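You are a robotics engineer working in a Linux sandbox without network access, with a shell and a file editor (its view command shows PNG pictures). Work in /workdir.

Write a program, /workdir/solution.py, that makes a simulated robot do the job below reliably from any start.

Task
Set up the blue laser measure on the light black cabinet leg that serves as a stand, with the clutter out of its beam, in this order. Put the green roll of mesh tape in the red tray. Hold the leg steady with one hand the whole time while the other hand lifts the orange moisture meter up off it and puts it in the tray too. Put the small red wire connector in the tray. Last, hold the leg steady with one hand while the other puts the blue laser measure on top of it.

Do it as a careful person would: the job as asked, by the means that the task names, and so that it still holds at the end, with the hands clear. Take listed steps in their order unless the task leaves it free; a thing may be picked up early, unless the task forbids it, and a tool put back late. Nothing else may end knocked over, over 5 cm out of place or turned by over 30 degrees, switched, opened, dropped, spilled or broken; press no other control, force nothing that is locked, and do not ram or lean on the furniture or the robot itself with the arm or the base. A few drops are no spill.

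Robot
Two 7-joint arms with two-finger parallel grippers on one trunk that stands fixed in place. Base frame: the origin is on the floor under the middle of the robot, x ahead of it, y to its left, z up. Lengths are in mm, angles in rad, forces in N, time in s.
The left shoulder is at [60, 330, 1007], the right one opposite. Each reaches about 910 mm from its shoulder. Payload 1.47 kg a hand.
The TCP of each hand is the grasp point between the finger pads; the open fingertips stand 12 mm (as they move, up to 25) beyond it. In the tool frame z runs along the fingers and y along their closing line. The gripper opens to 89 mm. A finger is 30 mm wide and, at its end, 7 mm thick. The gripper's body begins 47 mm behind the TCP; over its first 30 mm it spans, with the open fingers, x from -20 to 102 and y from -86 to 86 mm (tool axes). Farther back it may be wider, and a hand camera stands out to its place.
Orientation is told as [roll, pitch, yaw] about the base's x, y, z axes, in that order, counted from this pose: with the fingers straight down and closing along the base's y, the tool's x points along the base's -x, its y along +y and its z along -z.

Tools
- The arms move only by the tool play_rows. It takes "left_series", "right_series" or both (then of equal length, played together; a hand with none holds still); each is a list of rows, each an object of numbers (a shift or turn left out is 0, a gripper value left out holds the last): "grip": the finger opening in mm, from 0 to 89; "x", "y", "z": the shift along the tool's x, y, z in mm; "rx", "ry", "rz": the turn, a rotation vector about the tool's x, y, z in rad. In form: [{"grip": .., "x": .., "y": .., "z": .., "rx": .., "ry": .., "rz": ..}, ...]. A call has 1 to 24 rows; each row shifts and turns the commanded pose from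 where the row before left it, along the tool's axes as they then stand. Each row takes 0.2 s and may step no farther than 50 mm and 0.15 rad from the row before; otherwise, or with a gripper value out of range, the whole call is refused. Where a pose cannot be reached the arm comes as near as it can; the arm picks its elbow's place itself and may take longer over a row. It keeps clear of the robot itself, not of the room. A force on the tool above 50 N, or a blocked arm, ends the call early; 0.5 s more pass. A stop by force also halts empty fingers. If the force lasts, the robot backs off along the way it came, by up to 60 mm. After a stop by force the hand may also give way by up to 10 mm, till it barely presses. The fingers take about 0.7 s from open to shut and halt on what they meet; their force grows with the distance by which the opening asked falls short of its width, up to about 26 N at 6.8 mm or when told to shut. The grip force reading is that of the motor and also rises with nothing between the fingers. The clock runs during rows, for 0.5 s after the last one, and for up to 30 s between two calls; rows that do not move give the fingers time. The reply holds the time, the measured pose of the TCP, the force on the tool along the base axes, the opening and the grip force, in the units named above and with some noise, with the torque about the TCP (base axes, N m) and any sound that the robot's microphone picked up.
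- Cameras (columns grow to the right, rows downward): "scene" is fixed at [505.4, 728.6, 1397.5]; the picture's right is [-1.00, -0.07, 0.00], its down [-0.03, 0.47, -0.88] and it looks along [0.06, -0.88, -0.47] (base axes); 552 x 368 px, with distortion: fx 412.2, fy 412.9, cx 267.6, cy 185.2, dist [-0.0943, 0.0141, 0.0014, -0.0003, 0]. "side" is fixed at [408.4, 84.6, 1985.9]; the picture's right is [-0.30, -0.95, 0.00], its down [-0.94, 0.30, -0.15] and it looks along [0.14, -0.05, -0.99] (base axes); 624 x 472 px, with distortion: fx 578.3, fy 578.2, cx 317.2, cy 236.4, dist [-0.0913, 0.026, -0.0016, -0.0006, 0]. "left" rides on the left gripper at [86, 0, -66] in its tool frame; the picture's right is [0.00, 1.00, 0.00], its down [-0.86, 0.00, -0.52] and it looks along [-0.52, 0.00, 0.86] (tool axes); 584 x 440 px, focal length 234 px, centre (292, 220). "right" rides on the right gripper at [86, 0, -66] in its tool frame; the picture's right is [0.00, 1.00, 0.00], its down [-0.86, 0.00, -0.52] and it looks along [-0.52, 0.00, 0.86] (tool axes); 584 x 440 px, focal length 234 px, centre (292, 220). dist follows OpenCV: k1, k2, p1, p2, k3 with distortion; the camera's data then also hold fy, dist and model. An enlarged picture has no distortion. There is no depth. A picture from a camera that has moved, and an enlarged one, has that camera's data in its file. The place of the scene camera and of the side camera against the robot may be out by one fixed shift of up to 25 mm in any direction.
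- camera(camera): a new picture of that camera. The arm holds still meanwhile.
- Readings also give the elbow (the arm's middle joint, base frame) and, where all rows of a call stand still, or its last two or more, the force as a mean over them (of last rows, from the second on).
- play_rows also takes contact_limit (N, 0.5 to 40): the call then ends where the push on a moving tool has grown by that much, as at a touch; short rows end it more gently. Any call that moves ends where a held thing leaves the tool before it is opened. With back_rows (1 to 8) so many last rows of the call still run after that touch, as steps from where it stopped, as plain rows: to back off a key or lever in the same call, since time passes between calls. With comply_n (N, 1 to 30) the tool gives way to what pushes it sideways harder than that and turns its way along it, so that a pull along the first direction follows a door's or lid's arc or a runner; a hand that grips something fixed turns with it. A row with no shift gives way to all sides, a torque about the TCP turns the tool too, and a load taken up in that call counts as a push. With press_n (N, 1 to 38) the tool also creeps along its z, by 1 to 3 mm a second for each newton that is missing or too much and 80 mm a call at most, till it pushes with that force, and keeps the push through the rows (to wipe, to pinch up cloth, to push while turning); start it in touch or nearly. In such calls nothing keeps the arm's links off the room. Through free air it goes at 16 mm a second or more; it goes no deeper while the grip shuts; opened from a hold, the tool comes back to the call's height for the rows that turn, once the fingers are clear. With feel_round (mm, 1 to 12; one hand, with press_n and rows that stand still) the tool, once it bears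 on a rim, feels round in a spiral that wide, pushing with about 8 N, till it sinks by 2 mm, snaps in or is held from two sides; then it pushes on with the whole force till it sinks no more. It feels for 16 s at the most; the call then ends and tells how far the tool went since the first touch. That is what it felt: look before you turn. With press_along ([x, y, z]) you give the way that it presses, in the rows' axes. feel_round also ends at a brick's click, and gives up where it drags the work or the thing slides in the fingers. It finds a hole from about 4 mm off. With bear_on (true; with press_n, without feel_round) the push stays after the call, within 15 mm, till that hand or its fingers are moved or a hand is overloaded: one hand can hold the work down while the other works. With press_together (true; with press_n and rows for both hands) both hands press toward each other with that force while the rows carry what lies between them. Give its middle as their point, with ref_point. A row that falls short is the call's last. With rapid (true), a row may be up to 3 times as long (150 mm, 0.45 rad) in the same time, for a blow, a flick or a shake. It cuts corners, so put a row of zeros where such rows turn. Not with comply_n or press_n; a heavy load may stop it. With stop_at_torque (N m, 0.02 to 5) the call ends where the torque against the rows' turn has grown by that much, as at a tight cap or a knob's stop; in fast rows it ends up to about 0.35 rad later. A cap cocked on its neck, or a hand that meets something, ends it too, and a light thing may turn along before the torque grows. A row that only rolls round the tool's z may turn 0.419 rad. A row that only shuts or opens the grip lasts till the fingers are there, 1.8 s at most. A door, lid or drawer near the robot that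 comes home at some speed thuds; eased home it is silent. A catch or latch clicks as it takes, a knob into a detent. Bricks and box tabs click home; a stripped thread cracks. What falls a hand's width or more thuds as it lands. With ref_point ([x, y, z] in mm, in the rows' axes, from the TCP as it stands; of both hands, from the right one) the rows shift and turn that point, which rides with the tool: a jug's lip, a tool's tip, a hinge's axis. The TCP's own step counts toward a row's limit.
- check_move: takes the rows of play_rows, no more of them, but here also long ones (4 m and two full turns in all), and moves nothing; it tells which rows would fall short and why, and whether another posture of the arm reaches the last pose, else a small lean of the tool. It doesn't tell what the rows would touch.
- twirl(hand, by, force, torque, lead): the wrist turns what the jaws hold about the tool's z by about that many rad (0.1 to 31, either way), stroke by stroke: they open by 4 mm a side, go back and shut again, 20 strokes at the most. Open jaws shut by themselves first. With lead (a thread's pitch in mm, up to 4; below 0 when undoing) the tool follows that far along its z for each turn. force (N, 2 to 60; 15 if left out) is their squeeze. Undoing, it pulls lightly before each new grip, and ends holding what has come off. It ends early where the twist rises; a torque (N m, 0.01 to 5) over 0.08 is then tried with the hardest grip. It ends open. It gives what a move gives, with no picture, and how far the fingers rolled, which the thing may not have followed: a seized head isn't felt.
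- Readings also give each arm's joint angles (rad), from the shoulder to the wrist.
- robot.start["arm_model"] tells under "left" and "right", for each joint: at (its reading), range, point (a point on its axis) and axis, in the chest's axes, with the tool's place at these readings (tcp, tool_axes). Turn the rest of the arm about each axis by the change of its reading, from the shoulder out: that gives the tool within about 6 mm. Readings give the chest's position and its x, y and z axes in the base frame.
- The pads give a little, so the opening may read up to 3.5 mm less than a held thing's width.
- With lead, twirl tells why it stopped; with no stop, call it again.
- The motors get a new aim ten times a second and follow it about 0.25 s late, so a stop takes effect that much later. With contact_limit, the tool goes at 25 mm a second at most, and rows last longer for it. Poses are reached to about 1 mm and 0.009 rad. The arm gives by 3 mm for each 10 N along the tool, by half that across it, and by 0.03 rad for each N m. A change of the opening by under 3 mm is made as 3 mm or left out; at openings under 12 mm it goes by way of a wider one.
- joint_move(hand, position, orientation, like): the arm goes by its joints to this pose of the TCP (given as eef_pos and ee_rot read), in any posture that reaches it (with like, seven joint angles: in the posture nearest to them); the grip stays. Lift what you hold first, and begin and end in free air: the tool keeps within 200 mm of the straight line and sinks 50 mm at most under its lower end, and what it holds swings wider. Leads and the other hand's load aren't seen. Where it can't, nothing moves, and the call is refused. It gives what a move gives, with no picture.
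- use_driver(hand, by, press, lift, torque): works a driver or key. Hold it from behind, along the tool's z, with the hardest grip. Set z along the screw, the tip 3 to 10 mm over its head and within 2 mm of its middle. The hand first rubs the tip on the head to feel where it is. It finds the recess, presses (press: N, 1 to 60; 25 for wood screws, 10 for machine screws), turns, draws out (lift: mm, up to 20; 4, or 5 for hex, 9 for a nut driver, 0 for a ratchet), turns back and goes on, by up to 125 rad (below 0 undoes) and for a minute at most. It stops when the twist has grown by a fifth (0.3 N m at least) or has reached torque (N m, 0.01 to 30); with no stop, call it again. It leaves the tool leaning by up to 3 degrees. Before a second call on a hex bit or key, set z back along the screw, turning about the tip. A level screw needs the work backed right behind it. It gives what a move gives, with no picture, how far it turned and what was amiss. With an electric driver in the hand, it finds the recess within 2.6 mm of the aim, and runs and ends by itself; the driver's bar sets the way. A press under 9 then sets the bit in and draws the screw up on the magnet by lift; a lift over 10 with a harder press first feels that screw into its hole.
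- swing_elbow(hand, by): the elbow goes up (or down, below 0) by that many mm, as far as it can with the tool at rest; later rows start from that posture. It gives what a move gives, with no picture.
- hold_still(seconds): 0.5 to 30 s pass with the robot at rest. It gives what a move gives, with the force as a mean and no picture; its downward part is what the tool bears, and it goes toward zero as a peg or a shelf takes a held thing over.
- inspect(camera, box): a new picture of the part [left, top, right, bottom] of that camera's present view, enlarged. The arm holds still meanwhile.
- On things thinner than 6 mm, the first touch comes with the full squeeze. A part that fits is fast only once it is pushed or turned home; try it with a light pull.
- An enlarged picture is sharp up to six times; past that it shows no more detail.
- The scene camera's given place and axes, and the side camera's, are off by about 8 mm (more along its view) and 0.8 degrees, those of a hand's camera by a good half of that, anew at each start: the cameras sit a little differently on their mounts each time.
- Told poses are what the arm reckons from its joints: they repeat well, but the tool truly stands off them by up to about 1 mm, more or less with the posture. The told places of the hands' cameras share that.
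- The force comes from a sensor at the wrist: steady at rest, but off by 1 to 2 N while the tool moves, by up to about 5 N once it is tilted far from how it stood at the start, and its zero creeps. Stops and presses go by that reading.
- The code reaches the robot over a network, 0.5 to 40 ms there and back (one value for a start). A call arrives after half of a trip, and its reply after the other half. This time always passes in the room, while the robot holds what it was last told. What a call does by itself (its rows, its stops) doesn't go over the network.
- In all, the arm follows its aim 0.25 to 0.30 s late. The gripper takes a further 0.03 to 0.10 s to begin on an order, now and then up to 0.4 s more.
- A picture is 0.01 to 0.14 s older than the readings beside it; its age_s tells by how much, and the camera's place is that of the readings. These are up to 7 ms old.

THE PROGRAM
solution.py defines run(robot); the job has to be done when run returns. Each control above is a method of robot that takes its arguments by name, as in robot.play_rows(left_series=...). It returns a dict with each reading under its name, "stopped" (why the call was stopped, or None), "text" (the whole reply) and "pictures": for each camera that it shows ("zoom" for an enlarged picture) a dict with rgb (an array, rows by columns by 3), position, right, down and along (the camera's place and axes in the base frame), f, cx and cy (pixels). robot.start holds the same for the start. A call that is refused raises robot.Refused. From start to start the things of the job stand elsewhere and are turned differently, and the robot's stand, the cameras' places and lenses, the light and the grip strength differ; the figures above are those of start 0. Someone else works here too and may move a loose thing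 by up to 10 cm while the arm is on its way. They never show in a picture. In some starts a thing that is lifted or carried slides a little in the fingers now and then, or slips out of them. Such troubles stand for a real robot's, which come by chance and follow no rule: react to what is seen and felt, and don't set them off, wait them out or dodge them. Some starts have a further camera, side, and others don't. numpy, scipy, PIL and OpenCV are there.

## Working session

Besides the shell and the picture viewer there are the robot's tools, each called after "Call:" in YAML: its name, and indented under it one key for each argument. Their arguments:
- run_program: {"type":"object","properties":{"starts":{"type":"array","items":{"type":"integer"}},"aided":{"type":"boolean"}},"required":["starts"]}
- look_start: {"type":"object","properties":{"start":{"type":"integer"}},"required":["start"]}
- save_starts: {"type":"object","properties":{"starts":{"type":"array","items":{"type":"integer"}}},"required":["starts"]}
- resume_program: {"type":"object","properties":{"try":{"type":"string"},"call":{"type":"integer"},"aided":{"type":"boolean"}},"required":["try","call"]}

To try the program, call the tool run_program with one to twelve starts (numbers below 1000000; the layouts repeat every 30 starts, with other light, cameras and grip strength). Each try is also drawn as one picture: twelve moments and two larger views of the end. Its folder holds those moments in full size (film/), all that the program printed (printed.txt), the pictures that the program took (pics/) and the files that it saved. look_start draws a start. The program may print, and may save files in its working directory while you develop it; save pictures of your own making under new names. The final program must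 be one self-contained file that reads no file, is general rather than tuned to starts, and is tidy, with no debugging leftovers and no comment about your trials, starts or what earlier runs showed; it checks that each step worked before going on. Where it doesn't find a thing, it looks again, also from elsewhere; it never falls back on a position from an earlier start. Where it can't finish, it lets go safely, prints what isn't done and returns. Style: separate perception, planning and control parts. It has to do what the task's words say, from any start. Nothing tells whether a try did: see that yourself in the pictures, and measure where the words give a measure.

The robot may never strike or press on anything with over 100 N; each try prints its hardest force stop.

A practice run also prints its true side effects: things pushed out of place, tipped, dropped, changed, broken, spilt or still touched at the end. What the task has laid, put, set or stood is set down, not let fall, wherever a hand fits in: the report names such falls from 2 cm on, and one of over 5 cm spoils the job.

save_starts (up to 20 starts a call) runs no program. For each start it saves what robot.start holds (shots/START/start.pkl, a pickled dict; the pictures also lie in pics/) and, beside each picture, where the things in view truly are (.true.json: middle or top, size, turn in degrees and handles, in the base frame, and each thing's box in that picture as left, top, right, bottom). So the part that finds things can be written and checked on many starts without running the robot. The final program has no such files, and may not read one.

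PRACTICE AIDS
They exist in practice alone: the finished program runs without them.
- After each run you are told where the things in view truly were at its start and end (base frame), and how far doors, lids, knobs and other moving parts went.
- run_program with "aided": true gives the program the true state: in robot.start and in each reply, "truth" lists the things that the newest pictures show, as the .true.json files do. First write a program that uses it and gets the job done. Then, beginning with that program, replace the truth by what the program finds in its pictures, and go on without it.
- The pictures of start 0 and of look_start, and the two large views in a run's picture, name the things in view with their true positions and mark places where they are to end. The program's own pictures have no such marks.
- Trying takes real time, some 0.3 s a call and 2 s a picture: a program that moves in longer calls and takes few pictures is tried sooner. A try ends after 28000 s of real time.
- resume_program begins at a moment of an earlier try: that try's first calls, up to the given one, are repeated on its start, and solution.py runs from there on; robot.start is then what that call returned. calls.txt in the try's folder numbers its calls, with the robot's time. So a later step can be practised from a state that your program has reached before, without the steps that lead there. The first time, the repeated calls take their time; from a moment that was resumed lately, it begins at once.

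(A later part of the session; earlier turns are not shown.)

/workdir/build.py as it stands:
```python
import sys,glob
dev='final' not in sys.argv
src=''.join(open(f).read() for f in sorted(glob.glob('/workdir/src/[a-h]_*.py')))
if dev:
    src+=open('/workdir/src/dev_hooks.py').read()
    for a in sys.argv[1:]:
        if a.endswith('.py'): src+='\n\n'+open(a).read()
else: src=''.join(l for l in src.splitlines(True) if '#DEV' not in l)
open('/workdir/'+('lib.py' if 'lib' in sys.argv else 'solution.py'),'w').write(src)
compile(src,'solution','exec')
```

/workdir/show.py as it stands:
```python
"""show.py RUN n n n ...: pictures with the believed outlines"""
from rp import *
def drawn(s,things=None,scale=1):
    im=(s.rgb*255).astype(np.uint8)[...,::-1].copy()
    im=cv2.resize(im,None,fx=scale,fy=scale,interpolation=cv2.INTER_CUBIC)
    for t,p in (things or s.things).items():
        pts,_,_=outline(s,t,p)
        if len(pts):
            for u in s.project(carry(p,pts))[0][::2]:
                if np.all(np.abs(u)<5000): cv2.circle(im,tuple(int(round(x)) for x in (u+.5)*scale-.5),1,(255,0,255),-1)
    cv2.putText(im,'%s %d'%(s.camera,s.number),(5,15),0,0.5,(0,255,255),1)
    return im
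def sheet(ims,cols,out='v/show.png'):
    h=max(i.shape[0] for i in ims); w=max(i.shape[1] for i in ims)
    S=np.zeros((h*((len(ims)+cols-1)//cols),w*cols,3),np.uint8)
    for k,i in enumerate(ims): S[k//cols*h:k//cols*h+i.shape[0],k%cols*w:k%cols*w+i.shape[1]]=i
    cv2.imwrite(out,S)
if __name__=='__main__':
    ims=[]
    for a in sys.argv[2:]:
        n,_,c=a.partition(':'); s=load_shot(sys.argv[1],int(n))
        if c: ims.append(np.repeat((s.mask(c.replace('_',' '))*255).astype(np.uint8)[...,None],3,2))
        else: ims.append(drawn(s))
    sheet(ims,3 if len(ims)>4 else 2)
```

```bash
cd /workdir && cat src/a_geometry.py; cat src/c_arm.py
```

```text
"""Clear a bench into the tray and set the laser measure on the cabinet leg.

The file has five parts: geometry, perception, planning, control and the task.
Lengths are in mm and angles in rad; a pose is a 4 x 4 matrix in the base frame.
"""
import contextlib
import copy
import functools
import itertools
from collections import Counter
from types import SimpleNamespace

import cv2
import numpy as np
from scipy.sparse.csgraph import dijkstra
from scipy.spatial import cKDTree
from scipy.spatial.distance import cdist
from scipy.spatial.transform import Rotation

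# ======================================================================================
# Geometry: poses, and the shapes of the hand and of the things
# ======================================================================================

HANDS = ("left", "right")
UP = np.array([0.0, 0.0, 1.0])
UPRIGHT = np.eye(4)
BENCH_TOP = 890.0


def other(hand):
    return HANDS[hand == "left"]


def pose_of(position=(0, 0, 0), rotation=None):
    pose = np.eye(4)
    pose[:3, 3] = position
    if rotation is not None:
        pose[:3, :3] = rotation
    return pose


def turn(x=0.0, y=0.0, z=0.0):
    """The pose that turns by this rotation vector."""
    return pose_of(rotation=cv2.Rodrigues(np.array([x, y, z], float))[0])


def shift(x=0.0, y=0.0, z=0.0):
    return pose_of((x, y, z))


def nudge(step):
    return shift(*step[:3]) @ turn(*step[3:])


def invert(pose):
    return np.linalg.inv(pose)


def carry(pose, points):
    """Points given in the frame of a pose (or of a stack of poses), in the outer frame."""
    return points @ np.swapaxes(pose[..., :3, :3], -1, -2) + pose[..., None, :3, 3]


def heading(vector):
    return np.arctan2(vector[..., 1], vector[..., 0])


def wrap(angle):
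    return (angle + np.pi) % (2 * np.pi) - np.pi


def length(vectors):
    return np.sqrt(np.einsum("...i,...i", vectors, vectors))


def unit(vector):
    return vector / length(vector)


def apart(a, b):
    """Distance and angle between two poses."""
    cosine = (np.sum(a[..., :3, :3] * b[..., :3, :3], axis=(-1, -2)) - 1) / 2
    return length(a[..., :3, 3] - b[..., :3, 3]), np.arccos(np.clip(cosine, -1, 1))


def blend(a, b, share):
    """The pose that lies this share of the straight way from a to b; a stack for many shares."""
    share = np.asarray(share, float)[..., None]
    spin = cv2.Rodrigues(a[:3, :3].T @ b[:3, :3])[0].ravel()
    poses = np.tile(a, share.shape[:-1] + (1, 1))
    poses[..., :3, :3] = a[:3, :3] @ Rotation.from_rotvec(share * spin).as_matrix()
    poses[..., :3, 3] += share * (b - a)[:3, 3]
    return poses


def subdivided(poses, step, angle_step):
    """A stack of poses on the straight ways through the given ones, in steps of at most this."""
    steps = [poses[0][None]]
    for a, b in zip(poses, poses[1:]):
        distance, angle = apart(a, b)
        count = int(np.ceil(max(distance / step, angle / angle_step, 1e-6)))
        steps.append(blend(a, b, np.arange(1, count + 1) / count))
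    return np.concatenate(steps)


def aimed(position, azimuth, tilt=0.0, roll=0.0):
    """A tool pose: fingers down, camera toward the azimuth, fingers swung that way by tilt."""
    return (shift(*position) @ turn(z=azimuth) @ turn(x=roll) @ turn(y=-tilt)
            @ np.diag([1.0, -1.0, -1.0, 1.0]))


def ring(radius, z, count=32):
    angle = np.arange(count) * 2 * np.pi / count
    return np.c_[radius * np.cos(angle), radius * np.sin(angle), np.full(count, z)]


def drum(radius, low, high):
    return np.vstack([ring(radius, low), ring(radius, high)])


def rounded_rectangle(long, wide, radius, z):
    quarter = np.radians([0, 30, 60, 90])
    corners = [np.c_[sx * (long / 2 - radius) + radius * np.cos(quarter + k * np.pi / 2),
                     sy * (wide / 2 - radius) + radius * np.sin(quarter + k * np.pi / 2),
                     np.full(4, z)]
               for k, (sx, sy) in enumerate([(1, 1), (-1, 1), (-1, -1), (1, -1)])]
    return np.vstack(corners)


def rounded_box(long, wide, high, radius):
    layers = []
    for angle, side in itertools.product(np.radians([0, 45, 88]), (-1, 1)):
        inset = 2 * radius * (1 - np.cos(angle))
        z = side * (high / 2 - radius + radius * np.sin(angle))
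        layers.append(rounded_rectangle(long - inset, wide - inset, radius * np.cos(angle), z))
    return np.vstack(layers)


def corners(xs, ys, zs):
    return np.array(list(itertools.product(xs, ys, zs)), float)


def edges(xs, ys, zs, spacing=12.0):
    """Points along the edges of a box."""
    spans = (xs, ys, zs)
    points = []
    for axis, (low, high) in enumerate(spans):
        marks = np.linspace(low, high, int(np.ceil(abs(high - low) / spacing)) + 1)
        points.append(corners(*spans[:axis], marks, *spans[axis + 1:]))
    return np.unique(np.vstack(points), axis=0)


def balls(points, radius=0.0):
    """Rows of x, y, z and radius."""
    points = np.asarray(points, float)
    return np.c_[points, np.broadcast_to(radius, len(points))]


def bounds(group):
    """The low and the high corner of the box round a group of balls (or a stack of groups)."""
    *middles, radii = np.ascontiguousarray(np.moveaxis(group, -1, 0))
    return (np.stack([(values - radii).min(axis=-1, initial=1e6) for values in middles], -1),
            np.stack([(values + radii).max(axis=-1, initial=-1e6) for values in middles], -1))


def from_slabs(*beyond):
    """Signed distance from a solid, given how far points lie beyond each of its slabs."""
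    outside = np.sqrt(sum(np.square(np.maximum(part, 0)) for part in beyond))
    return outside + np.minimum(functools.reduce(np.maximum, beyond), 0)


def from_span(values, span):
    return np.abs(values - (span[0] + span[1]) / 2) - (span[1] - span[0]) / 2


def from_box(points, *spans):
    return from_slabs(*[from_span(points[..., axis], span) for axis, span in enumerate(spans)])


def from_tube(points, radii, zs):
    radius = np.hypot(points[..., 0], points[..., 1])
    return from_slabs(from_span(radius, radii), from_span(points[..., 2], zs))


def from_drum(points, radius, zs):
    return from_tube(points, (-radius, radius), zs)


class Shape:
    """What a camera sees: convex parts of one colour, and parts that hide them.

    mark is a flat outline on the top, where the colour ends too: a display or a hole.
    face is the top's own outline, where that shows better from above than the whole does.
    plain picks the points of the parts' outline that have the colour.
    """

    def __init__(self, colour, parts, covers=(), mark=None, face=None, plain=None):
        self.colour, self.parts, self.covers = colour, parts, list(covers)
        self.mark, self.face, self.plain = mark, face, plain


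class Thing(Shape):
    """A thing of the job. Its frame lies in its middle, z up, x along its length.

    distance tells how far points are from it, skin holds points along its edges, and bare
    the points of its top where a finger may press.
    """

    def __init__(self, name, size, distance, skin, bare=None, **looks):
        super().__init__(**looks)
        self.bare = bare
        self.name, self.size, self.distance, self.skin = name, np.array(size), distance, skin
        self.round = size[0] == size[1]
        self.radius = length(skin).max()

    def foot(self, poses):
        """The height of its lowest point in a pose (or in a stack of poses)."""
        return carry(poses, np.vstack(self.parts))[..., 2].min(axis=-1)

    def standing(self, x, y, level, yaw=0.0, attitude=UPRIGHT):
        """Its pose at rest on a level."""
        return shift(x, y, level - self.foot(attitude)) @ turn(z=yaw) @ attitude


def device(name, colour, size, display, fittings):
    """A hand-held device: a rounded box with a display, dark grips, switches and pins."""
    boxes = [tuple((-side / 2, side / 2) for side in size)] + fittings
    return Thing(name, size, lambda p: np.minimum.reduce([from_box(p, *box) for box in boxes]),
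                 np.vstack([edges(*box) for box in boxes]),
                 corners((18, 38), (0,), (size[2] / 2,)), colour=colour,
                 parts=[rounded_box(*size, 6.5)],
                 mark=corners(display, (-15.4, 15.4), (size[2] / 2 + 0.3,)),
                 plain=lambda p: (from_span(p[:, 0], (-48, -2)) > 0) | (np.abs(p[:, 1]) < 18))


TRAY_INSIDE = ((-126, 126), (-86, 86), (-26, 300))
TRAY_FLOOR = BENCH_TOP + 4
TAPE_RADII = (34.0, 75.0)
LEG_DRUMS = ((37.5, (-50, -40)), (18.5, (-45, 9)), (14.5, (0, 50)))
LEG_TOP = BENCH_TOP + 100

TRAY = Thing("red tray", (268, 188, 60),
             lambda p: np.maximum(from_box(p, (-134, 134), (-94, 94), (-30, 30)),
                                  -from_box(p, *TRAY_INSIDE)),
             edges((-130, 130), (-90, 90), (-30, 30), 30), colour="red",
             parts=[np.vstack([rounded_rectangle(268, 188, 15, 30),
                               rounded_rectangle(268, 188, 15, 26),
                               rounded_rectangle(258, 178, 10, -30)])])
TAPE = Thing("mesh tape", (150, 150, 50), lambda p: from_tube(p, TAPE_RADII, (-25, 25)),
             drum(75, -25, 25), ring(54, 25, 12), colour="green",
             parts=[drum(74.6, -25, 25)], mark=ring(34.3, 25), face=ring(74.6, 25))
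METER = device("moisture meter", "orange", (130, 55, 28), (-1, 54),
               [((-60, -38), (-8, 8), (14, 29)), ((65, 80), (-11, 11), (-2, 2))])
LASER = device("laser measure", "blue", (125, 55, 30), (-1, 52),
               [((-55, -38), (-8, 8), (15, 30)), ((-25, -7), (-9, 9), (15, 24))])
CONNECTOR = Thing("wire connector", (17, 17, 26), lambda p: from_drum(p, 9.0, (-13, 13)),
                  np.vstack([ring(8.5, -13, 8), ring(5, 13, 8)]), colour="red",
                  parts=[np.vstack([ring(8, -13, 16), ring(4.3, 13, 16)])])
LEG = Thing("cabinet leg", (75, 75, 100),
            lambda p: np.minimum.reduce([from_drum(p, *part) for part in LEG_DRUMS]),
            np.vstack([ring(radius, z, 12) for radius, zs in LEG_DRUMS for z in zs]),
            colour="black", parts=[np.vstack([drum(37.5, -50, -42), ring(35.5, -40)]),
                                   drum(18.5, -45, 8),
                                   np.vstack([drum(13.7, 0, 47), ring(12.5, 49)])])

# Fixed parts of the workplace, as boxes in the frame of the bench's free front corner.
FIXTURES = {
    "bench": ((-2500, 0), (0, 620), (-900, 0)),
    "side counter": ((-2500, -690), (-700, 0), (-900, 0)),
    "robot's stand": ((-2500, 2500), (-2500, 2500), (-900, -130)),
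    "wall": ((-2500, 2500), (615, 900), (-900, 1500)),
    "wall rail": ((-2500, 2500), (584, 620), (52, 180)),
    "tools by the wall": ((30, 2500), (545, 620), (-900, 1500)),
    "wall cabinet": ((-2500, -190), (225, 620), (530, 1500)),
    "dust sheet": ((-2500, 25), (190, 240), (455, 1500)),
    "dust sheet's hem": ((-400, 10), (200, 230), (440, 1500)),
    "dust sheet's low point": ((-400, -50), (200, 230), (421, 1500)),
}

ATTITUDES = {**dict.fromkeys((TRAY, LEG, TAPE), [UPRIGHT]), CONNECTOR: [UPRIGHT, turn(y=np.pi / 2)],
             **dict.fromkeys((METER, LASER), [turn(x=k * np.pi / 2) for k in (0, 1, -1, 2)])}


def resting_attitude(thing, pose):
    """Of the ways in which a thing can lie flat, the one nearest to a pose."""
    return max(ATTITUDES[thing], key=lambda attitude: attitude[2, :3] @ pose[2, :3])


OPEN = 89.0
HAND_CAMERA = pose_of((86.3, 0, -66), [[0, -0.856, -0.517], [1, 0, 0], [0, -0.517, 0.856]])


def fingertip(gap):
    """How far the fingertips stand beyond the TCP; they swing forward as the jaws close."""
    return np.sqrt(55.0 ** 2 - (gap / 2 - 9) ** 2) - 30


def fingers(gap):
    """The two fingers as a camera sees them, in the tool frame."""
    tip, parts, covers = fingertip(gap) - 2.5, [], []
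    for side in (-1, 1):
        def across(near, far):
            return side * (gap / 2 + near), side * (gap / 2 + far)
        parts += [corners((-15.1, 15.1), across(2, 7.1), (tip - 41, tip)),
                  corners((-14.5, 14.5), across(-0.1, 3), (tip - 40, tip + 0.5))]
        covers += [corners((-11, 11), across(3, 15), (tip - 45, tip - 8)),
                   corners((-18, 18), across(-1, 22), (tip - 75, tip - 36))]
    return Shape("grey", parts, covers + [corners((0, 22), (-44, 44), (-49, -47))])


def linkage(gap):
    """The knuckle of one finger and the bend of its link, in the tool frame."""
    return (np.array([0, gap / 2 + 9, fingertip(gap) - 48]),
            np.array([0, np.interp(gap, (0, 38, 60, 89), (45, 63, 71, 81)),
                      np.interp(gap, (0, 38, 60, 89), (-45, -53, -61, -74))]))


@functools.lru_cache(maxsize=None)
def hand_balls(gap):
    """Balls that make up the hand in detail, in the tool frame."""
    tip, inner = fingertip(gap), gap / 2
    knuckle, bend = linkage(gap)
    side = np.vstack([
        balls(edges((-15, 15), (inner, inner + 7), (tip - 41, tip), 11)),
        balls(corners((-9, 9), (inner + 13,), tip - np.arange(9, 46, 9))),
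        balls(corners((-15, 0, 15), (inner + 17,), (tip - 47,))),
        balls(knuckle + corners((-7, 7), (0,), (0,)), 9),
        balls(np.linspace(knuckle, bend, 5)[1:], 8),
        balls(np.linspace(bend, (0, 45, -90), 3)[1:], 10)])
    palm = np.vstack([
        balls(corners((-21, 4, 30), np.linspace(-50, 50, 7), (-48,)), 2),
        balls(corners((4,), (-28, 0, 28), (-73,)), 27),
        balls(corners((0,), (-17, 17), (-110,)), 38),
        balls(corners((-57, -33), (-17, 0, 17), (-122, -83)), 2),
        balls([(x, y, z) for x, z in ((76, -79), (98, -67), (110, -89), (88, -101))
               for y in (-16, 0, 16)], 4),
        balls([(93, 0, -84), (68, 0, -104), (45, 0, -119)], 17),
        balls(corners((0,), (0,), (-150, -185, -220, -253)), 46)])
    return np.vstack([side, side * [1, -1, 1, 1], palm])


@functools.lru_cache(maxsize=None)
def hand_bulk(gap):
    """A few large balls that enclose the hand, in the tool frame."""
    knuckle, bend = linkage(gap)
    side = np.vstack([balls(corners((0,), (gap / 2 + 5,), fingertip(gap) - np.array([11, 30])), 19),
                      balls(np.linspace(knuckle, bend, 3), (19, 14, 14)),
                      balls([(4, 24, -78)], 40)])
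    return np.vstack([side, side * [1, -1, 1, 1],
                      balls([(-45, 0, -102), (93, 0, -84), (58, 0, -110)], (28, 26, 22)),
                      balls(corners((0,), (0,), (-115, -160, -205, -253)), 48)])


def placed(poses, shape):
    """Balls given in the frame of a pose (or of a stack of poses), in the outer frame."""
    middles = carry(poses, shape[:, :3])
    return np.concatenate([middles, np.broadcast_to(shape[:, 3:], middles.shape[:-1] + (1,))], -1)


# ======================================================================================
# Planning
# ======================================================================================

class Arm:
    """Kinematics of one arm; every method works on stacks of joint vectors."""

    LEAST_ELBOW_BEND = 0.66
    LONGEST_STRETCH = 648.0

    def __init__(self, model, chest):
        self.at = np.array(model["at"])
        self.low, self.high = np.array(model["range"]).T + [[0.12], [-0.12]]
        self.low[3] = self.LEAST_ELBOW_BEND
        self.points = carry(chest, np.array(model["point"]))
        self.axes = np.array(model["axis"]) @ chest[:3, :3].T
        self.axes /= length(self.axes)[:, None]
        self.cross = np.cross(np.eye(3), self.axes[:, None])
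        axes = Rotation.from_matrix(np.array(model["tool_axes"]).T).as_matrix()
        self.tool_at = chest @ pose_of(model["tcp"], axes)
        self.shoulder = self.points[1]
        self.limbs, self.carriers = self.model_limbs()

    def model_limbs(self):
        """Balls round the limbs at the model's readings, and the link that carries each.

        The upper arm bows toward the other arm, and the forearm's end away from it.
        """
        mirror = np.sign(self.axes[0, 2])
        upper, forearm = unit(self.points[2] - self.shoulder), self.axes[4]
        forearm = forearm * np.sign(forearm @ (self.points[4] - self.points[3]))
        limbs = [
            (1, self.shoulder, upper, 1, [(0, 105, 56), (70, 115, 50), (130, 105, 52),
                                          (140, 30, 52), (200, 0, 54)]),
            (2, self.points[2], upper, 3, [(-15, 10, 60)]),
            (2, self.points[3], upper, 3, [(0, 35, 54), (0, -45, 54)]),
            (3, self.points[4], forearm, 3, [(-310, -45, 48), (-295, 0, 52), (-250, 0, 50)]),
            (4, self.points[4], forearm, 5, [(-205, 0, 48), (-160, -25, 46), (-110, -62, 38),
                                             (-55, -78, 36), (0, -60, 52), (0, 0, 54)])]
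        rows = [(*(origin + along * way + mirror * aside * self.axes[joint]), radius, link)
                for link, origin, way, joint, members in limbs for along, aside, radius in members]
        return np.array(rows)[:, :4], np.array(rows)[:, 4].astype(int)

    def links(self, joints):
        """How each link has moved from the model's readings: (n, 7, 4, 4)."""
        angles = (joints - self.at)[..., None, None]
        spins = (np.eye(3) + np.sin(angles) * self.cross
                 + (1 - np.cos(angles)) * (self.cross @ self.cross))
        moves = np.zeros(joints.shape + (4, 4))
        moves[..., :3, :3], moves[..., 3, 3] = spins, 1
        moves[..., :3, 3] = self.points - np.einsum("njab,jb->nja", spins, self.points)
        for joint in range(1, 7):
            moves[:, joint] = moves[:, joint - 1] @ moves[:, joint]
        return moves

    def pivots(self, moves):
        return np.einsum("njab,jb->nja", moves[..., :3, :3], self.points) + moves[..., :3, 3]

    def tool(self, joints):
        tools = self.links(np.atleast_2d(joints))[:, 6] @ self.tool_at
        return tools if joints.ndim == 2 else tools[0]

    def solve(self, targets, joints, rounds=25):
        """Joint vectors near the given ones that reach the targets, and which of them do."""
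        joints = np.array(joints, float)
        for remaining in range(rounds, -1, -1):
            moves = self.links(joints)
            tools = moves[:, 6] @ self.tool_at
            spin = Rotation.from_matrix(targets[:, :3, :3] @ tools[:, :3, :3].transpose(0, 2, 1))
            error = np.c_[(targets - tools)[:, :3, 3] / 400, spin.as_rotvec()]
            size = length(error)
            if not remaining or size.max() < 5e-4:
                break
            axes = np.einsum("njab,jb->nja", moves[..., :3, :3], self.axes)
            sweep = np.cross(axes, tools[:, None, :3, 3] - self.pivots(moves)) / 400
            slopes = np.concatenate([sweep, axes], axis=2)
            normal = slopes.transpose(0, 2, 1) @ slopes + np.eye(6) * 4e-4
            error *= np.minimum(1, 0.5 / (size + 1e-9))[:, None]
            step = (slopes @ np.linalg.solve(normal, error[..., None]))[..., 0]
            step /= np.maximum(1, np.abs(step).max(axis=1, keepdims=True) / 0.5)
            joints = np.clip(joints + step, np.minimum(self.low, joints),
                             np.maximum(self.high, joints))
        return joints, size < 2.5e-3

    def stretch(self, targets):
        """How far from the shoulder the forearm has to end for these tool poses."""
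        wrists = targets[..., :3, 3] - 247 * targets[..., :3, 2] - self.shoulder
        along = np.sum(wrists * targets[..., :3, 2], axis=-1)
        across = np.sqrt(np.maximum(np.sum(wrists ** 2, axis=-1) - along ** 2, 0))
        return np.hypot(along, across - 76)

    def in_range(self, targets):
        return self.stretch(targets) < self.LONGEST_STRETCH

    def reach(self, targets, lean=0.0):
        """Joint vectors for the targets with the elbow up, or leaning to a side."""
        wrists = targets[:, :3, 3] - 230 * targets[:, :3, 2] - self.shoulder
        stretch = np.clip((length(wrists) - 250) / 450, 0, 1)
        joints = np.zeros((len(targets), 7))
        joints[:, 0] = heading(wrists) * np.sign(self.axes[0, 2]) - lean * (1 - stretch)
        joints[:, 1], joints[:, 2] = -0.3 + 1.4 * stretch, lean
        joints[:, 3], joints[:, 5] = 2.3 - 1.4 * stretch, 1.1
        rest = self.tool(joints)
        facing = np.einsum("nab,na->nb", rest[:, :3, :3], targets[:, :3, 0])
        roll = heading(facing) * np.sign(self.axes[6] @ self.tool_at[:3, 2])
        joints[:, 6] = np.clip(roll, self.low[6], self.high[6])
        return self.solve(targets, joints)

    def follow(self, joints, poses):
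        """The joints along a row of tool poses, or None where the arm can't follow."""
        path = []
        for pose in poses:
            step, reached = self.solve(pose[None], joints[None], rounds=8)
            if not reached[0] or np.abs(step[0] - joints).max() > 0.7:
                return None
            joints = step[0]
            path.append(joints)

    def balls(self, joints):
        """Balls round the upper arm, the forearm and the wrist: (n, count, 4)."""
        moves = self.links(joints)[:, self.carriers]
        middles = np.einsum("njab,jb->nja", moves[..., :3, :3], self.limbs[:, :3]) + moves[..., :3, 3]
        return np.concatenate([middles, np.tile(self.limbs[:, 3:], (len(joints), 1, 1))], axis=2)

    def column(self):
        return balls(self.shoulder + corners((0,), (0,), (-240, -160, -80, 0)), 72)

    def strain(self, joints):
        """A cost for postures near joint limits, a stretched elbow or a straight wrist."""
        room = np.minimum(joints - self.low, self.high - joints)
        return (np.sum(np.maximum(0, 1 - room / 0.35) ** 2, axis=1)
                + 0.05 * np.sum(joints[:, (2, 4, 6)] ** 2, axis=1)
                + 0.3 * np.maximum(0, 1 - np.abs(joints[:, 5]) / 0.4))
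```

```bash
cd /workdir && sed -n 312,345p src/f_task.py; echo ......; cat src/b_perception.py
```

```text
            self.follow(self.lookout.load.hand, waypoints, **options)
        finally:
            self.check_grip()

    def check_grip(self):
        load = self.lookout.load
        if self.driver.gap(load.hand) < 0.5 * load.width:
            self.lookout.lose_load()
            raise Setback(f"the {load.thing.name} slipped out of the fingers")

    def look_past_load(self):
        shot = self.lookout.shoot(self.lookout.load.hand)
        self.lookout.weigh_up_load(shot)
        self.lookout.observe([shot])

    def bring_over(self, targets):
        """Carry the load to just over a target, as often as it takes; gives the delivery."""
        load, driver, poses = self.lookout.load, self.driver, self.room.poses
        hand, thing = load.hand, load.thing
        self.look_past_load()
        for _ in range(4):
            space, held, planned = self.space(hand), load.held, dict(poses)
            places = targets(self.room, thing, resting_attitude(thing, driver.tool(hand) @ held))
            plan = functools.partial(plan_delivery, space, space.joints, thing, held, space.gap,
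                                     places)
            delivery = plan(tries=6) or plan(tries=12, thorough=True)
            if delivery is None:
                break
            note('delivery', delivery.cost, 'short', delivery.short, 'cl', delivery.carry.clearance, delivery.target[:3, 3])  #DEV
            self.convey(delivery.carry.waypoints[:-1])
            self.look_past_load()
            if displacement(thing, held, load.held) < 7 and all(
                    displacement(one, pose, poses[one]) < 4 for one, pose in planned.items()
                    if length((pose - delivery.target)[:2, 3]) < one.radius + 150):
......


# ======================================================================================
# Perception
# ======================================================================================

# Ranges of hue (degrees), saturation and value.
COLOURS = {
    "green": ((85, 0.16, 0.12), (175, 1, 1)),
    "red": ((-15, 0.48, 0.15), (13, 1, 1)),
    "orange": ((14, 0.58, 0.25), (30, 1, 1)),
    "blue": ((188, 0.17, 0.12), (240, 1, 1)),
    "wood": ((16, 0.12, 0.2), (50, 0.7, 1)),
}


class Shot:
    """One picture, without distortion, and the place that its camera is told to have.

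    mounts holds a correction for each camera. gap is the opening of the camera's own hand,
    bodies are balls round the arms in its view, things the known poses of the things and
    bench that of the bench.
    """

    def __init__(self, camera, picture, mounts, gap=None, bodies=(), things=(), bench=None):
        self.camera, self.mounts, self.gap, self.bench = camera, mounts, gap, bench
        self.bodies, self.things = np.reshape(bodies, (-1, 4)), dict(things)
        self.lens = np.array([[picture["f"], 0, picture["cx"]],
                              [0, picture.get("fy", picture["f"]), picture["cy"]], [0, 0, 1]])
        rgb = np.ascontiguousarray(picture["rgb"])
        if picture.get("dist") is not None:
            rgb = cv2.undistort(rgb, self.lens, np.array(picture["dist"], float))
        self.rgb = cv2.GaussianBlur(rgb.astype(np.float32) / 255, (0, 0), 0.6)
        self.shades = np.sqrt(self.rgb)
        self.hsv = cv2.cvtColor(self.rgb, cv2.COLOR_RGB2HSV)
        self.hsv[..., 0] = (self.hsv[..., 0] + 60) % 360 - 60
        self.size = np.array(rgb.shape[1::-1])
        axes = np.column_stack([picture["right"], picture["down"], picture["along"]])
        self.told = pose_of(picture["position"], Rotation.from_matrix(axes).as_matrix())
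        self.masks = {}

    @property
    def pose(self):
        return self.told @ nudge(self.mounts[self.camera])

    @property
    def tool(self):
        return self.told @ invert(HAND_CAMERA)

    def mask(self, colour):
        if colour not in self.masks:
            saturation, value = self.hsv[..., 1], self.hsv[..., 2]
            if colour == "grey":
                found = (saturation < 0.22) | (value < 0.16)
            elif colour == "light green":
                green = self.mask("green") > 0
                found = green & (value > 0.68 * np.percentile(np.r_[value[green], 0], 80))
            elif colour == "black":
                found = ((saturation < 0.3) & (value < 0.5)) | (value < 0.16)
            else:
                low, high = (np.array(end, np.float32) for end in COLOURS[colour])
                found = cv2.inRange(self.hsv, low, high) > 0
            self.masks[colour] = found.astype(np.float32)
        return self.masks[colour]

    def project(self, points):
        """Pixels and depths of points."""
        local = carry(invert(self.pose), points)
        depth = local[..., 2]
        return (local @ self.lens.T)[..., :2] / np.maximum(depth, 1e-3)[..., None], depth

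    def on_level(self, pixels, height):
        """Where the rays through these pixels meet a level plane."""
        pose = self.pose
        rays = np.c_[pixels, np.ones(len(pixels))] @ invert(self.lens).T @ pose[:3, :3].T
        return pose[:3, 3] + rays * (height - pose[2, 3]) / np.minimum(rays[:, 2:], -1e-3)

    def shows(self, pixels, border=2):
        return np.all((pixels >= border) & (pixels < self.size - 1 - border), axis=-1)

    def silhouette(self, parts, pose, grow=0):
        image = np.zeros(self.size[::-1], np.uint8)
        for part in parts:
            pixels, depth = self.project(carry(pose, part))
            if (depth > 8).sum() > 2:
                hull = cv2.convexHull(np.round(pixels[depth > 8] * 8).astype(np.int32))
                cv2.fillConvexPoly(image, hull, 1, shift=3)
        if grow:
            change = cv2.dilate if grow > 0 else cv2.erode
            image = change(image, np.ones((2 * abs(grow) + 1,) * 2, np.uint8))
        return image

    def behind_robot(self):
        """The pixels that the robot's own fingers or arms take up."""
        if "robot" not in self.masks:
            image = np.zeros(self.size[::-1], np.uint8)
            if self.camera in HANDS:
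                shape = fingers(self.gap)
                image = self.silhouette(shape.parts + shape.covers, self.tool, grow=6)
            pixels, depths = self.project(self.bodies[:, :3])
            for pixel, depth, radius in zip(pixels, depths, self.bodies[:, 3]):
                if depth > radius:
                    size = self.lens[0, 0] * radius / depth
                    cv2.circle(image, tuple(int(value) for value in pixel), int(size), 1, -1)
            self.masks["robot"] = image.astype(np.float32)
        return self.masks["robot"]

    def behind_things(self, points, itself):
        """Which points are hidden by the other things or by the dust sheet."""
        rays = self.pose[:3, 3] - points
        spans = length(rays)[:, None]
        walk = points[:, None] + (rays / spans)[:, None] * np.minimum(
            np.arange(6, 240, 7), spans)[..., None]
        hidden = np.zeros(len(points), bool)
        if self.bench is not None and self.camera not in HANDS:
            far = points[:, None] + rays[:, None] * np.linspace(0, 1, 60)[:, None]
            hidden = from_box(carry(invert(self.bench), far), *FIXTURES["dust sheet"]).min(axis=1) < 30
        for thing, pose in self.things.items():
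            near = length(walk - pose[:3, 3]) < thing.radius
            if thing is not itself and near.any():
                near[near] = thing.distance(carry(invert(pose), walk[near])) < 0
                hidden |= near.any(axis=1)
        return hidden


def sample(image, pixels):
    """The image between its pixels, at an array of (column, row)."""
    grid = pixels.reshape(-1, pixels.shape[-2], 2).astype(np.float32)
    values = cv2.remap(image, grid, None, cv2.INTER_LINEAR, borderMode=cv2.BORDER_REPLICATE)
    return values.reshape(pixels.shape[:-1] + image.shape[2:])


def trace(shot, part, pose):
    """Points of a convex part on its outline in a picture, with the outward normals there."""
    pixels, depth = shot.project(carry(pose, part))
    if depth.min() < 15:
        return np.zeros((0, 3)), np.zeros((0, 2))
    start = cv2.convexHull(pixels.astype(np.float32), returnPoints=False)[:, 0]
    end = np.roll(start, -1)
    sides = pixels[end] - pixels[start]
    spans = np.maximum(length(sides), 1e-6)
    marks = np.r_[0, np.cumsum(spans)]
    at = np.linspace(0, marks[-1], int(np.clip(marks[-1] / 3, 24, 200)), endpoint=False)
    side = np.searchsorted(marks, at, "right") - 1
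    share = ((at - marks[side]) / spans[side])[:, None]
    return (part[start[side]] * (1 - share) + part[end[side]] * share,
            sides[side, ::-1] * [1, -1] / spans[side, None])


def outline(shot, shape, pose):
    """Where a shape's colour ends in a picture.

    Gives points of the shape, the normals out of the colour, and which points are the mark's.
    """
    steepness = 0.0
    if shape.mark is not None:
        steepness = unit(carry(invert(pose), shot.pose[None, :3, 3])[0] - shape.mark.mean(axis=0))[2]
    parts = [shape.face] if shape.face is not None and steepness > 0.55 else shape.parts
    points, normals = map(np.vstack, zip(*[trace(shot, part, pose) for part in parts]))
    if len(points) and len(shape.parts + shape.covers) > 1:
        beside = shot.project(carry(pose, points))[0] + 2 * normals
        body = shot.silhouette(shape.parts + shape.covers, pose).astype(np.float32)
        free = sample(body, beside) < 0.5
        points, normals = points[free], normals[free]
    if shape.plain is not None:
        points, normals = points[shape.plain(points)], normals[shape.plain(points)]
    count = len(points)
    if steepness > 0.3:
        inner, inward = trace(shot, shape.mark, pose)
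        points, normals = np.vstack([points, inner]), np.vstack([normals, -inward])
    return points, normals, np.arange(len(points)) >= count


def find_edges(shot, colour, pixels, normals, reach):
    """How far along each normal an edge lies, to a fraction of a pixel; nan if there is none.

    From afar, only the end of the colour counts as one. Close by, any sharp change does too,
    because glare and reflections wash a colour out.
    """
    steps = np.arange(-reach - 5, reach + 5.1, 0.5)
    lines = pixels[:, None] + steps[:, None] * normals[:, None]
    total = np.cumsum(sample(shot.mask(colour), lines), axis=1)
    fall = (2 * total[:, 6:-6] - total[:, :-12] - total[:, 12:]) / 6
    shades = sample(shot.shades, lines)
    contrast = length(shades[:, 2:] - shades[:, :-2])
    background = np.median(contrast, axis=1, keepdims=True)
    sharp = np.clip((contrast[:, 5:-5] - 1.5 * background) / 0.035, 0, 1)
    if reach > 5:
        evidence = fall * (0.4 + 0.6 * cv2.dilate(sharp, np.ones((1, 5), np.uint8)))
    else:
        evidence = sharp * (0.6 + 0.4 * fall)
    best = np.argmax(evidence - 0.3 * np.abs(steps[6:-6]) / reach, axis=1)
    rows = np.arange(len(pixels))
    window = best[:, None] + 6 + np.arange(-3, 4)
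    strength = contrast[rows[:, None], window - 1]
    weights = (strength / (strength.max(axis=1, keepdims=True) + 1e-6)) ** 4 + 1e-9
    offsets = np.sum(weights * steps[window], axis=1) / weights.sum(axis=1)
    return np.where(evidence[rows, best] > 0.45, offsets, np.nan)


class Sighting:
    """A shape's pose, as it is being fitted to its outline in some pictures.

    play tells how far the pose may move along and about the given axes.
    """

    def __init__(self, shape, pose, shots, play, axes=np.eye(3)):
        self.shape, self.pose, self.shots = shape, pose, shots
        self.play, self.axes = np.array(play, float), axes
        self.moved = np.zeros(6)
        self.support = self.in_view = 0.0

    def move(self, step):
        self.moved += step
        self.pose = pose_of(self.pose[:3, 3] + self.axes @ step[:3],
                            (turn(*(self.axes @ step[3:])) @ self.pose)[:3, :3])

    def measure(self, shot, reach):
        """Edge offsets, their normals and slopes by pose and by mount, and the share in view."""
        points, normals, marked = outline(shot, self.shape, self.pose)
        points = carry(self.pose, points)
        pixels, _ = shot.project(points)
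        seen = shot.shows(pixels)
        if seen.any() and self.shape.colour != "grey":
            seen &= sample(shot.behind_robot(), pixels) < 0.5
            seen[seen] = ~shot.behind_things(points[seen], self.shape)
        if not seen.any():
            return np.zeros(0), np.zeros((0, 2)), np.zeros((0, 6)), np.zeros((0, 6)), 0.0
        points, normals, pixels = points[seen], normals[seen], pixels[seen]
        camera = shot.pose
        local = carry(invert(camera), points)
        stride = np.clip(0.8 * shot.lens[0, 0] / local[:, 2].mean(), 1, 2)
        offsets = find_edges(shot, self.shape.colour, pixels, stride * normals, reach)
        if self.shape is TAPE and marked[seen].any():
            rim = marked[seen]
            offsets[rim] = find_edges(shot, "light green", pixels[rim], stride * normals[rim], reach)
        scaled = normals * shot.lens.diagonal()[:2] / stride
        slope = np.c_[scaled, -np.sum(scaled * local[:, :2], axis=1) / local[:, 2]] / local[:, 2:]
        pull = slope @ camera[:3, :3].T
        by_pose = np.c_[pull @ self.axes, np.cross(points - self.pose[:3, 3], pull) @ self.axes]
        return offsets, normals, by_pose, -np.c_[slope, np.cross(local, slope)], seen.mean()


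def agreement(fits, normals):
    """The share of an outline that lies on edges, with weight on the direction where it's least."""
    angles = np.arange(6) * np.pi / 6
    weights = (normals @ [np.cos(angles), np.sin(angles)]) ** 2
    overall = fits.sum() / max(len(fits), 1)
    return (overall + 2 * np.min((fits @ weights + 3 * overall) / (weights.sum(axis=0) + 3))) / 3


def adjust(sightings, reaches=(12, 12, 8, 5, 3, 3), cameras=()):
    """Move the sightings, and the mounts of the named cameras, till outlines lie on edges."""
    mounts = sightings[0].shots[0].mounts
    play = np.concatenate([s.play for s in sightings] + [mount_play(c) for c in cameras])
    for reach in reaches:
        moved = np.concatenate([s.moved for s in sightings] + [mounts[c] for c in cameras])
        normal, rhs = np.diag(play ** -2.0), -moved * play ** -2.0
        for index, sighting in enumerate(sightings):
            fits, shares = [], []
            for shot in sighting.shots:
                offsets, normals, by_pose, by_mount, share = sighting.measure(shot, reach)
                fits.append((agreement(np.abs(offsets) < 1.6, normals), len(offsets)))
                shares.append(share)
                good = np.isfinite(offsets)
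                slopes = np.zeros((good.sum(), len(play)))
                slopes[:, 6 * index:6 * index + 6] = by_pose[good]
                if shot.camera in cameras:
                    column = 6 * (len(sightings) + cameras.index(shot.camera))
                    slopes[:, column:column + 6] = by_mount[good]
                weights = 0.3 / (1 + (offsets[good] / (0.3 * reach)) ** 2) ** 2
                normal += slopes.T @ (slopes * weights[:, None])
                rhs += slopes.T @ (weights * offsets[good])
            fits, counts = np.array(fits).T
            sighting.support = fits @ counts / max(counts.sum(), 1)
            sighting.in_view = max(shares)
        steps = np.linalg.solve(normal, rhs).reshape(-1, 6)
        for sighting, step in zip(sightings, steps):
            sighting.move(step)
        for camera, step in zip(cameras, steps[len(sightings):]):
            mounts[camera] = mounts[camera] + step


def mount_play(camera):
    return np.repeat((4.0, 0.008) if camera in HANDS else (18.0, 0.015), 3)


LOOSE = 1e3
FIXED = 1e-4


def leans(thing, pose):
    return resting_attitude(thing, pose)[2, :3] @ pose[2, :3] < 0.997 and thing is not CONNECTOR


def resting(thing, pose, shots, play=LOOSE):
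    """A sighting of a thing that lies still: it may slide, and turn about the upright."""
    spin = min(1.0, play / thing.radius)
    if leans(thing, pose):
        return Sighting(thing, pose, shots, np.repeat((play, spin), 3))
    spins = not (thing.round and abs(pose[2, 2]) > 0.9)
    return Sighting(thing, pose, shots, (play, play, FIXED, FIXED, FIXED, spin if spins else FIXED))


def refit(thing, pose, shots):
    """A sighting of a thing near the pose where it is expected."""
    sighting = resting(thing, pose, shots, play=3.0)
    adjust([sighting], (6, 4, 3) if thing is CONNECTOR else (9, 5, 3, 3))
    return sighting


def doubt(sighting):
    """By about how many mm a sighting may be off, from its distance, slant and share in view."""
    rays = np.array([(shot.pose - sighting.pose)[:3, 3] for shot in sighting.shots])
    slants = np.maximum(rays[:, 2] / length(rays), 0.2)
    return np.min((0.5 + length(rays) / 400) / slants) / np.sqrt(max(sighting.in_view, 0.1))


def patches(shot, thing, height, hidden):
    """Convex patches of a thing's colour that are about as large as it would be at a height."""
    mask = (shot.mask(thing.colour) > 0) & (shot.behind_robot() == 0) & (hidden == 0)
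    count, labels, stats, middles = cv2.connectedComponentsWithStats(mask.astype(np.uint8))
    for label in sorted(range(1, count), key=lambda k: -stats[k, cv2.CC_STAT_AREA])[:40]:
        area = stats[label, cv2.CC_STAT_AREA]
        place = shot.on_level(middles[label][None], height)[0]
        if area < 6 or not (100 < place[0] < 1150 and abs(place[1]) < 900):
            continue
        whole = shot.silhouette(thing.parts, shift(*place)).sum()
        if 0.15 * whole < area < 2.2 * whole:
            hull = cv2.convexHull(cv2.findNonZero((labels == label).astype(np.uint8)))
            yield place, cv2.fillConvexPoly(np.zeros(mask.shape, np.float32), hull, 1.0)


def guesses(shot, thing, level, attitude, hidden):
    """For each patch of its colour, the pose in which a thing lies best within the patch."""
    height = thing.standing(0, 0, level, 0, attitude)[2, 3]
    offsets = corners(*[np.linspace(-0.4, 0.4, 7) * thing.radius] * 2, (0,))
    spins = not (thing.round and abs(attitude[2, 2]) > 0.9)
    turns = [turn(z=yaw) @ attitude for yaw in np.arange(0, np.pi if spins else 0.1, np.pi / 12)]
    for place, patch in patches(shot, thing, height, hidden):
        poses = np.array([shift(*(place + offset)) @ spin for offset in offsets for spin in turns])
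        pixels, _ = shot.project(carry(poses, thing.skin * 0.92))
        unseen = ~shot.shows(pixels) | (sample(shot.behind_robot(), pixels) > 0.5)
        inside = np.where(unseen, 0.7, sample(cv2.blur(patch, (5, 5)), pixels)).mean(axis=1)
        best = poses[np.argmax(inside)]
        yield best
        if not thing.round and thing is not TRAY or attitude[2, 0] ** 2 > 0.5:
            yield pose_of(best[:3, 3], (turn(z=np.pi) @ best)[:3, :3])


def merit(sighting):
    return sighting.support * min(1.0, sighting.in_view / 0.7)


def favour(sighting):
    """The merit of a sighting, and a bonus if the thing stands as it usually does."""
    return merit(sighting) + 0.25 * (sighting.pose[2, 2] > 0.997)


def taken_up(shot, known):
    """The pixels of known things; what lies on the tape still shows against it."""
    hidden = np.zeros(shot.size[::-1], np.uint8)
    for thing, pose in known.items():
        hidden |= shot.silhouette(thing.parts, pose, grow=2) * (thing is not TAPE)
    if TAPE in known:
        hole = shot.silhouette([TAPE.mark], known[TAPE], grow=2)
        hidden &= 1 - (shot.silhouette([TAPE.face], known[TAPE], grow=-2) & (1 - hole))
    return hidden


def leaning(sighting):
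    """Sightings of a thing that leans on something, grown from one of it lying flat."""
    shots, pose = sighting.shots, sighting.pose
    ray = (shots[0].pose - pose)[:3, 3]
    for tilt, rise in itertools.product([(0, 0), (0.4, 0), (-0.4, 0), (0, 0.4), (0, -0.4)], (10, 35)):
        start = pose_of(pose[:3, 3] + ray * rise / ray[2], (pose @ turn(*tilt))[:3, :3])
        found = Sighting(sighting.shape, start, shots, np.repeat((30, 0.4), 3))
        adjust([found], (24, 16, 12, 8, 5, 3, 3))
        if -6 < sighting.shape.foot(found.pose) - BENCH_TOP < 75:
            yield found


def find(thing, shots, rests, known=None, allowed=lambda pose: True, may_lean=False):
    """The best sighting of a thing in these pictures, or None.

    rests lists the (level, attitude) pairs to try; known holds the poses of things that
    could be taken for it.
    """
    found = []
    for shot in shots:
        hidden = taken_up(shot, known or {})
        for level, attitude in rests:
            for pose in filter(allowed, guesses(shot, thing, level, attitude, hidden)):
                sighting = resting(thing, pose, [shot])
                adjust([sighting], (5, 3, 3) if thing is CONNECTOR else (16, 12, 8, 5, 3))
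                sighting.shots = shots
                adjust([sighting], (5, 3, 3))
                found.append(sighting)
    found.sort(key=favour, reverse=True)
    if may_lean and found and merit(found[0]) < 0.7:
        rival = max((one for flat in found[:4] for one in leaning(flat)), key=merit, default=None)
        if rival is not None and merit(rival) > max(merit(found[0]) + 0.15, 0.55):
            return rival
    return next((sighting for sighting in found if merit(sighting) > 0.42), None)


def find_in_hand(thing, shot, held):
    """Where a held thing lies in the tool frame, starting from where it was; None if not seen."""
    tool = shot.tool
    play = (20, 4, 20, 0.2, 0.3, 0.1) if thing is TAPE else (20, 1.0, 20, 0.03, 0.3, 0.03)
    slides = [np.eye(4)] + [shift(x, 0, z) @ turn(y=pitch) for x, z, pitch in itertools.product(
        (0, -14, 14), (0, 12), (0, -0.3, 0.3))][1:]
    found = []
    for slide in slides:
        found.append(Sighting(thing, tool @ slide @ held, [shot], play, tool[:3, :3]))
        adjust(found[-1:], (24, 16, 12, 8, 5, 3, 3))
        if found[-1].support > 0.62:
            break
    best = max(found, key=lambda sighting: sighting.support)
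    note('in hand', thing.name, best.support, best.in_view, len(found), (invert(held) @ invert(tool) @ best.pose)[:3, 3], np.degrees(Rotation.from_matrix((invert(tool) @ best.pose @ invert(held))[:3, :3]).as_rotvec()), 's%d' % shot.number, off_truth(shot, thing, best.pose))  #DEV
    return invert(tool) @ best.pose if best.support > 0.4 and best.in_view > 0.15 else None


def align_cameras(shots, known):
    """Correct the cameras' mounts on the things and the fingers; returns the things' poses."""
    cameras = tuple(sorted({shot.camera for shot in shots}))
    things = [resting(thing, pose, shots) for thing, pose in known]
    hands = [Sighting(fingers(shot.gap), shot.tool, [shot], [FIXED] * 6)
             for shot in shots if shot.camera in HANDS]
    plays = [sighting.play for sighting in things]
    for sighting in things:
        sighting.play = np.full(6, FIXED)
    adjust(things + hands, (24, 20, 16, 12), cameras)
    for sighting, play in zip(things, plays):
        sighting.play = play
    adjust(things + hands, (12, 8, 8, 5, 3, 3), cameras)
    return things


def bench_map(shots, known, cells, looks):
    """The mean of looks(shot, pixels) over the pictures for bench cells; nan where unseen."""
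    total = weights = 0.0
    for shot in shots:
        pixels, depth = shot.project(cells)
        hidden = shot.behind_robot() + sum(shot.silhouette(t.parts, p, grow=3) for t, p in known)
        seen = shot.shows(pixels) & (depth > 50) & (sample(hidden, pixels) < 0.5)
        weight = (seen * (shot.lens[0, 0] / np.maximum(depth, 200)) ** 2)[..., None]
        total, weights = total + weight * looks(shot, pixels), weights + weight
    return (total / np.where(weights > 0, weights, np.nan)).astype(np.float32)


def brightness_and_warmth(shot, pixels):
    red, _, blue = np.moveaxis(np.log(sample(shot.rgb, pixels) + 0.04), -1, 0)
    return np.stack([red, red - blue], axis=-1)


def find_bench(shots, known):
    """The pose of the bench's free front corner: x out past its end, y toward the wall.

    The front edge is a dark band beside the wooden top. The bench goes on as far as that
    band does, or as far as things stand on it.
    """
    if not known:
        return None
    x, y, _ = np.mean([pose[:3, 3] for _, pose in known], axis=0)
    cell, half = 4.0, 150
    marks = np.arange(-half, half + 1) * cell
    grid = np.stack(np.meshgrid(marks, marks, [0.0]), axis=-1)[:, :, 0]
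    top = bench_map(shots, known, grid + [x, y, BENCH_TOP], brightness_and_warmth)
    best = (-np.inf, None)
    for yaw in np.radians(np.arange(-165, -60, 1.0)):
        turned = sample(top, carry(turn(z=yaw), grid[:half])[..., :2] / cell + half)
        step = turned[4:] - turned[:-4]
        edge = np.minimum(np.clip(step[..., 0] / 0.6, 0, 1), np.clip(step[..., 1] / 0.2, 0, 1))
        runs = np.cumsum(np.nan_to_num(edge - 0.3) * (marks > -350), axis=1)
        runs = cv2.blur(runs, (1, 3))
        row, column = np.unravel_index(np.argmax(runs), runs.shape)
        if runs[row, column] > best[0]:
            corner = shift(marks[column], marks[row + 2] - 18)
            best = runs[row, column], shift(x, y, BENCH_TOP) @ turn(z=yaw) @ corner
    if best[0] < 15:
        return None
    farthest = max(carry(invert(best[1]) @ pose, thing.skin)[:, 0].max() for thing, pose in known)
    return best[1] @ shift(max(0.0, farthest))


def find_clutter(shots, known, bench):
    """The places of the bench that unknown things cover, as a search tree; None if it is bare."""
    grid = np.stack(np.meshgrid(np.arange(-900, -40, 4.0), np.arange(24, 560, 4.0), [0.0]), axis=-1)
    cells = carry(bench, grid[:, :, 0])

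    def covered(shot, pixels):
        other_colour = (shot.mask("wood") == 0) & (shot.hsv[..., 2] < 0.8)
        return sample(other_colour.astype(np.float32), pixels)[..., None]

    found = np.nan_to_num(bench_map(shots, known, cells, covered)[..., 0]) > 0.55
    for thing, pose in known:
        found &= thing.distance(carry(invert(pose), cells + 5 * UP)) > 20
    _, labels, stats, _ = cv2.connectedComponentsWithStats(found.astype(np.uint8))
    found &= stats[labels, cv2.CC_STAT_AREA] > 45
    return cKDTree(cells[found][:, :2]) if found.any() else None
```

```bash
cd /workdir && cat tr.sh show2.py rp.py ev.py; ls runs | tail -15; grep -l "leant" runs/020_start*/trace.txt
```

```text
# tr.sh RUN: the main lines of a trace
grep -v "  fit \|  > \| bench \|clutter" runs/$1/trace.txt | cut -c1-${2:-150}
"""show2.py RUNPREFIX start:n[:mask] ..."""
from show import *
ims=[]
for a in sys.argv[2:]:
    st,n,*c=a.split(':'); s=load_shot(f'{sys.argv[1]}_start{st}',int(n))
    im=np.repeat((s.mask(c[0].replace('_',' '))*255).astype(np.uint8)[...,None],3,2) if c else drawn(s)
    cv2.putText(im,'start '+st,(120,15),0,0.5,(0,255,255),1); ims.append(im)
sheet(ims,3 if len(ims)>4 else 2)
"""offline helpers: load the room of a run's plan"""
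import os, sys, pickle, time
os.environ['OMP_NUM_THREADS']='1'
import subprocess; subprocess.run([sys.executable,'/workdir/build.py','lib'])
from lib import *
import lib
THINGS={t.name:t for t in TRUE}
def load_room(run,name):
    s=pickle.load(open(f'runs/{run}/robot.pkl','rb')); chest=pose_of(s['chest position'],np.array(s['chest axes']).T)
    room=Room({h:Arm(s['arm_model'][h],chest) for h in HANDS})
    d=pickle.load(open(f'runs/{run}/{name}.pkl','rb')); d=d.get('room',d)
    room.bench=d['bench']; room.poses={THINGS[k]:v for k,v in d['poses'].items()}; room.stances=d['stances']
    room.clutter=None if d['clutter'] is None else cKDTree(d['clutter'])
    return room
def load_shot(run,n):
    d=pickle.load(open(f'runs/{run}/s{n:03d}.pkl','rb'))
    s=Shot(d['camera'],d['picture'],d['mounts'],d['gap'],d['bodies'],{THINGS[k]:v for k,v in d['things'].items()})
    s.truth={THINGS[k]:v for k,v in d['truth'].items()}; s.number=n
    return s
"""support at true poses and at displaced ones, over saved pictures"""
from rp import *
import glob,collections
rng=np.random.default_rng(0)
res=collections.defaultdict(list)
for run in sys.argv[1:]:
  files=sorted(glob.glob(f'runs/{run}/s[0-9]*.pkl'))[10:60]
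  for f in files:
    n=int(f[-7:-4]); s=load_shot(run,n)
    d=pickle.load(open(f,'rb'))
    if hasattr(s,'bench'): s.bench=d['room']['bench']
    for t,p in s.truth.items():
        if p is None or t.name==d['load']: continue
        if t is TRAY: p=p.copy(); p[2,3]=920
        s.things[t]=p
    for t,p in s.truth.items():
        if p is None or t.name==d['load']: continue
        p=s.things[t]
        f=refit(t,shift(*rng.normal(0,1,2))@p,[s])
        if f.in_view<0.3: continue
        a=rng.uniform(0,6.28); r=rng.uniform(15,60)
        q=shift(r*np.cos(a),r*np.sin(a))@p
        g=refit(t,q,[s]); back=apart(g.pose,p)[0]
        res[t.name,s.camera in HANDS].append((f.support,apart(f.pose,p)[0],g.support if back>8 and g.in_view>0.3 else np.nan,f.in_view,run,n))
for k,v in sorted(res.items()):
    a=np.array([x[:4] for x in v])
    print('%-15s hand=%d n=%3d sup min/5/50: %.2f %.2f %.2f | err 50/95/max %.1f %.1f %.1f | wrong sup 50/95/max %.2f %.2f %.2f'%(*k,len(a),*np.percentile(a[:,0],[0,5,50]),*np.percentile(a[:,1],[50,95,100]),*np.nanpercentile(a[:,2],[50,95,100])),[x[4][-6:]+':%d'%x[5] for x in sorted(v)[:2]],'%s:%d'%v[np.argmax(a[:,1])][4:])
017_start5
018_start0
019_start0
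020_start0
020_start13
020_start14
020_start16
020_start18
020_start20
020_start22
020_start23
020_start25
020_start28
020_start29
020_start3
```

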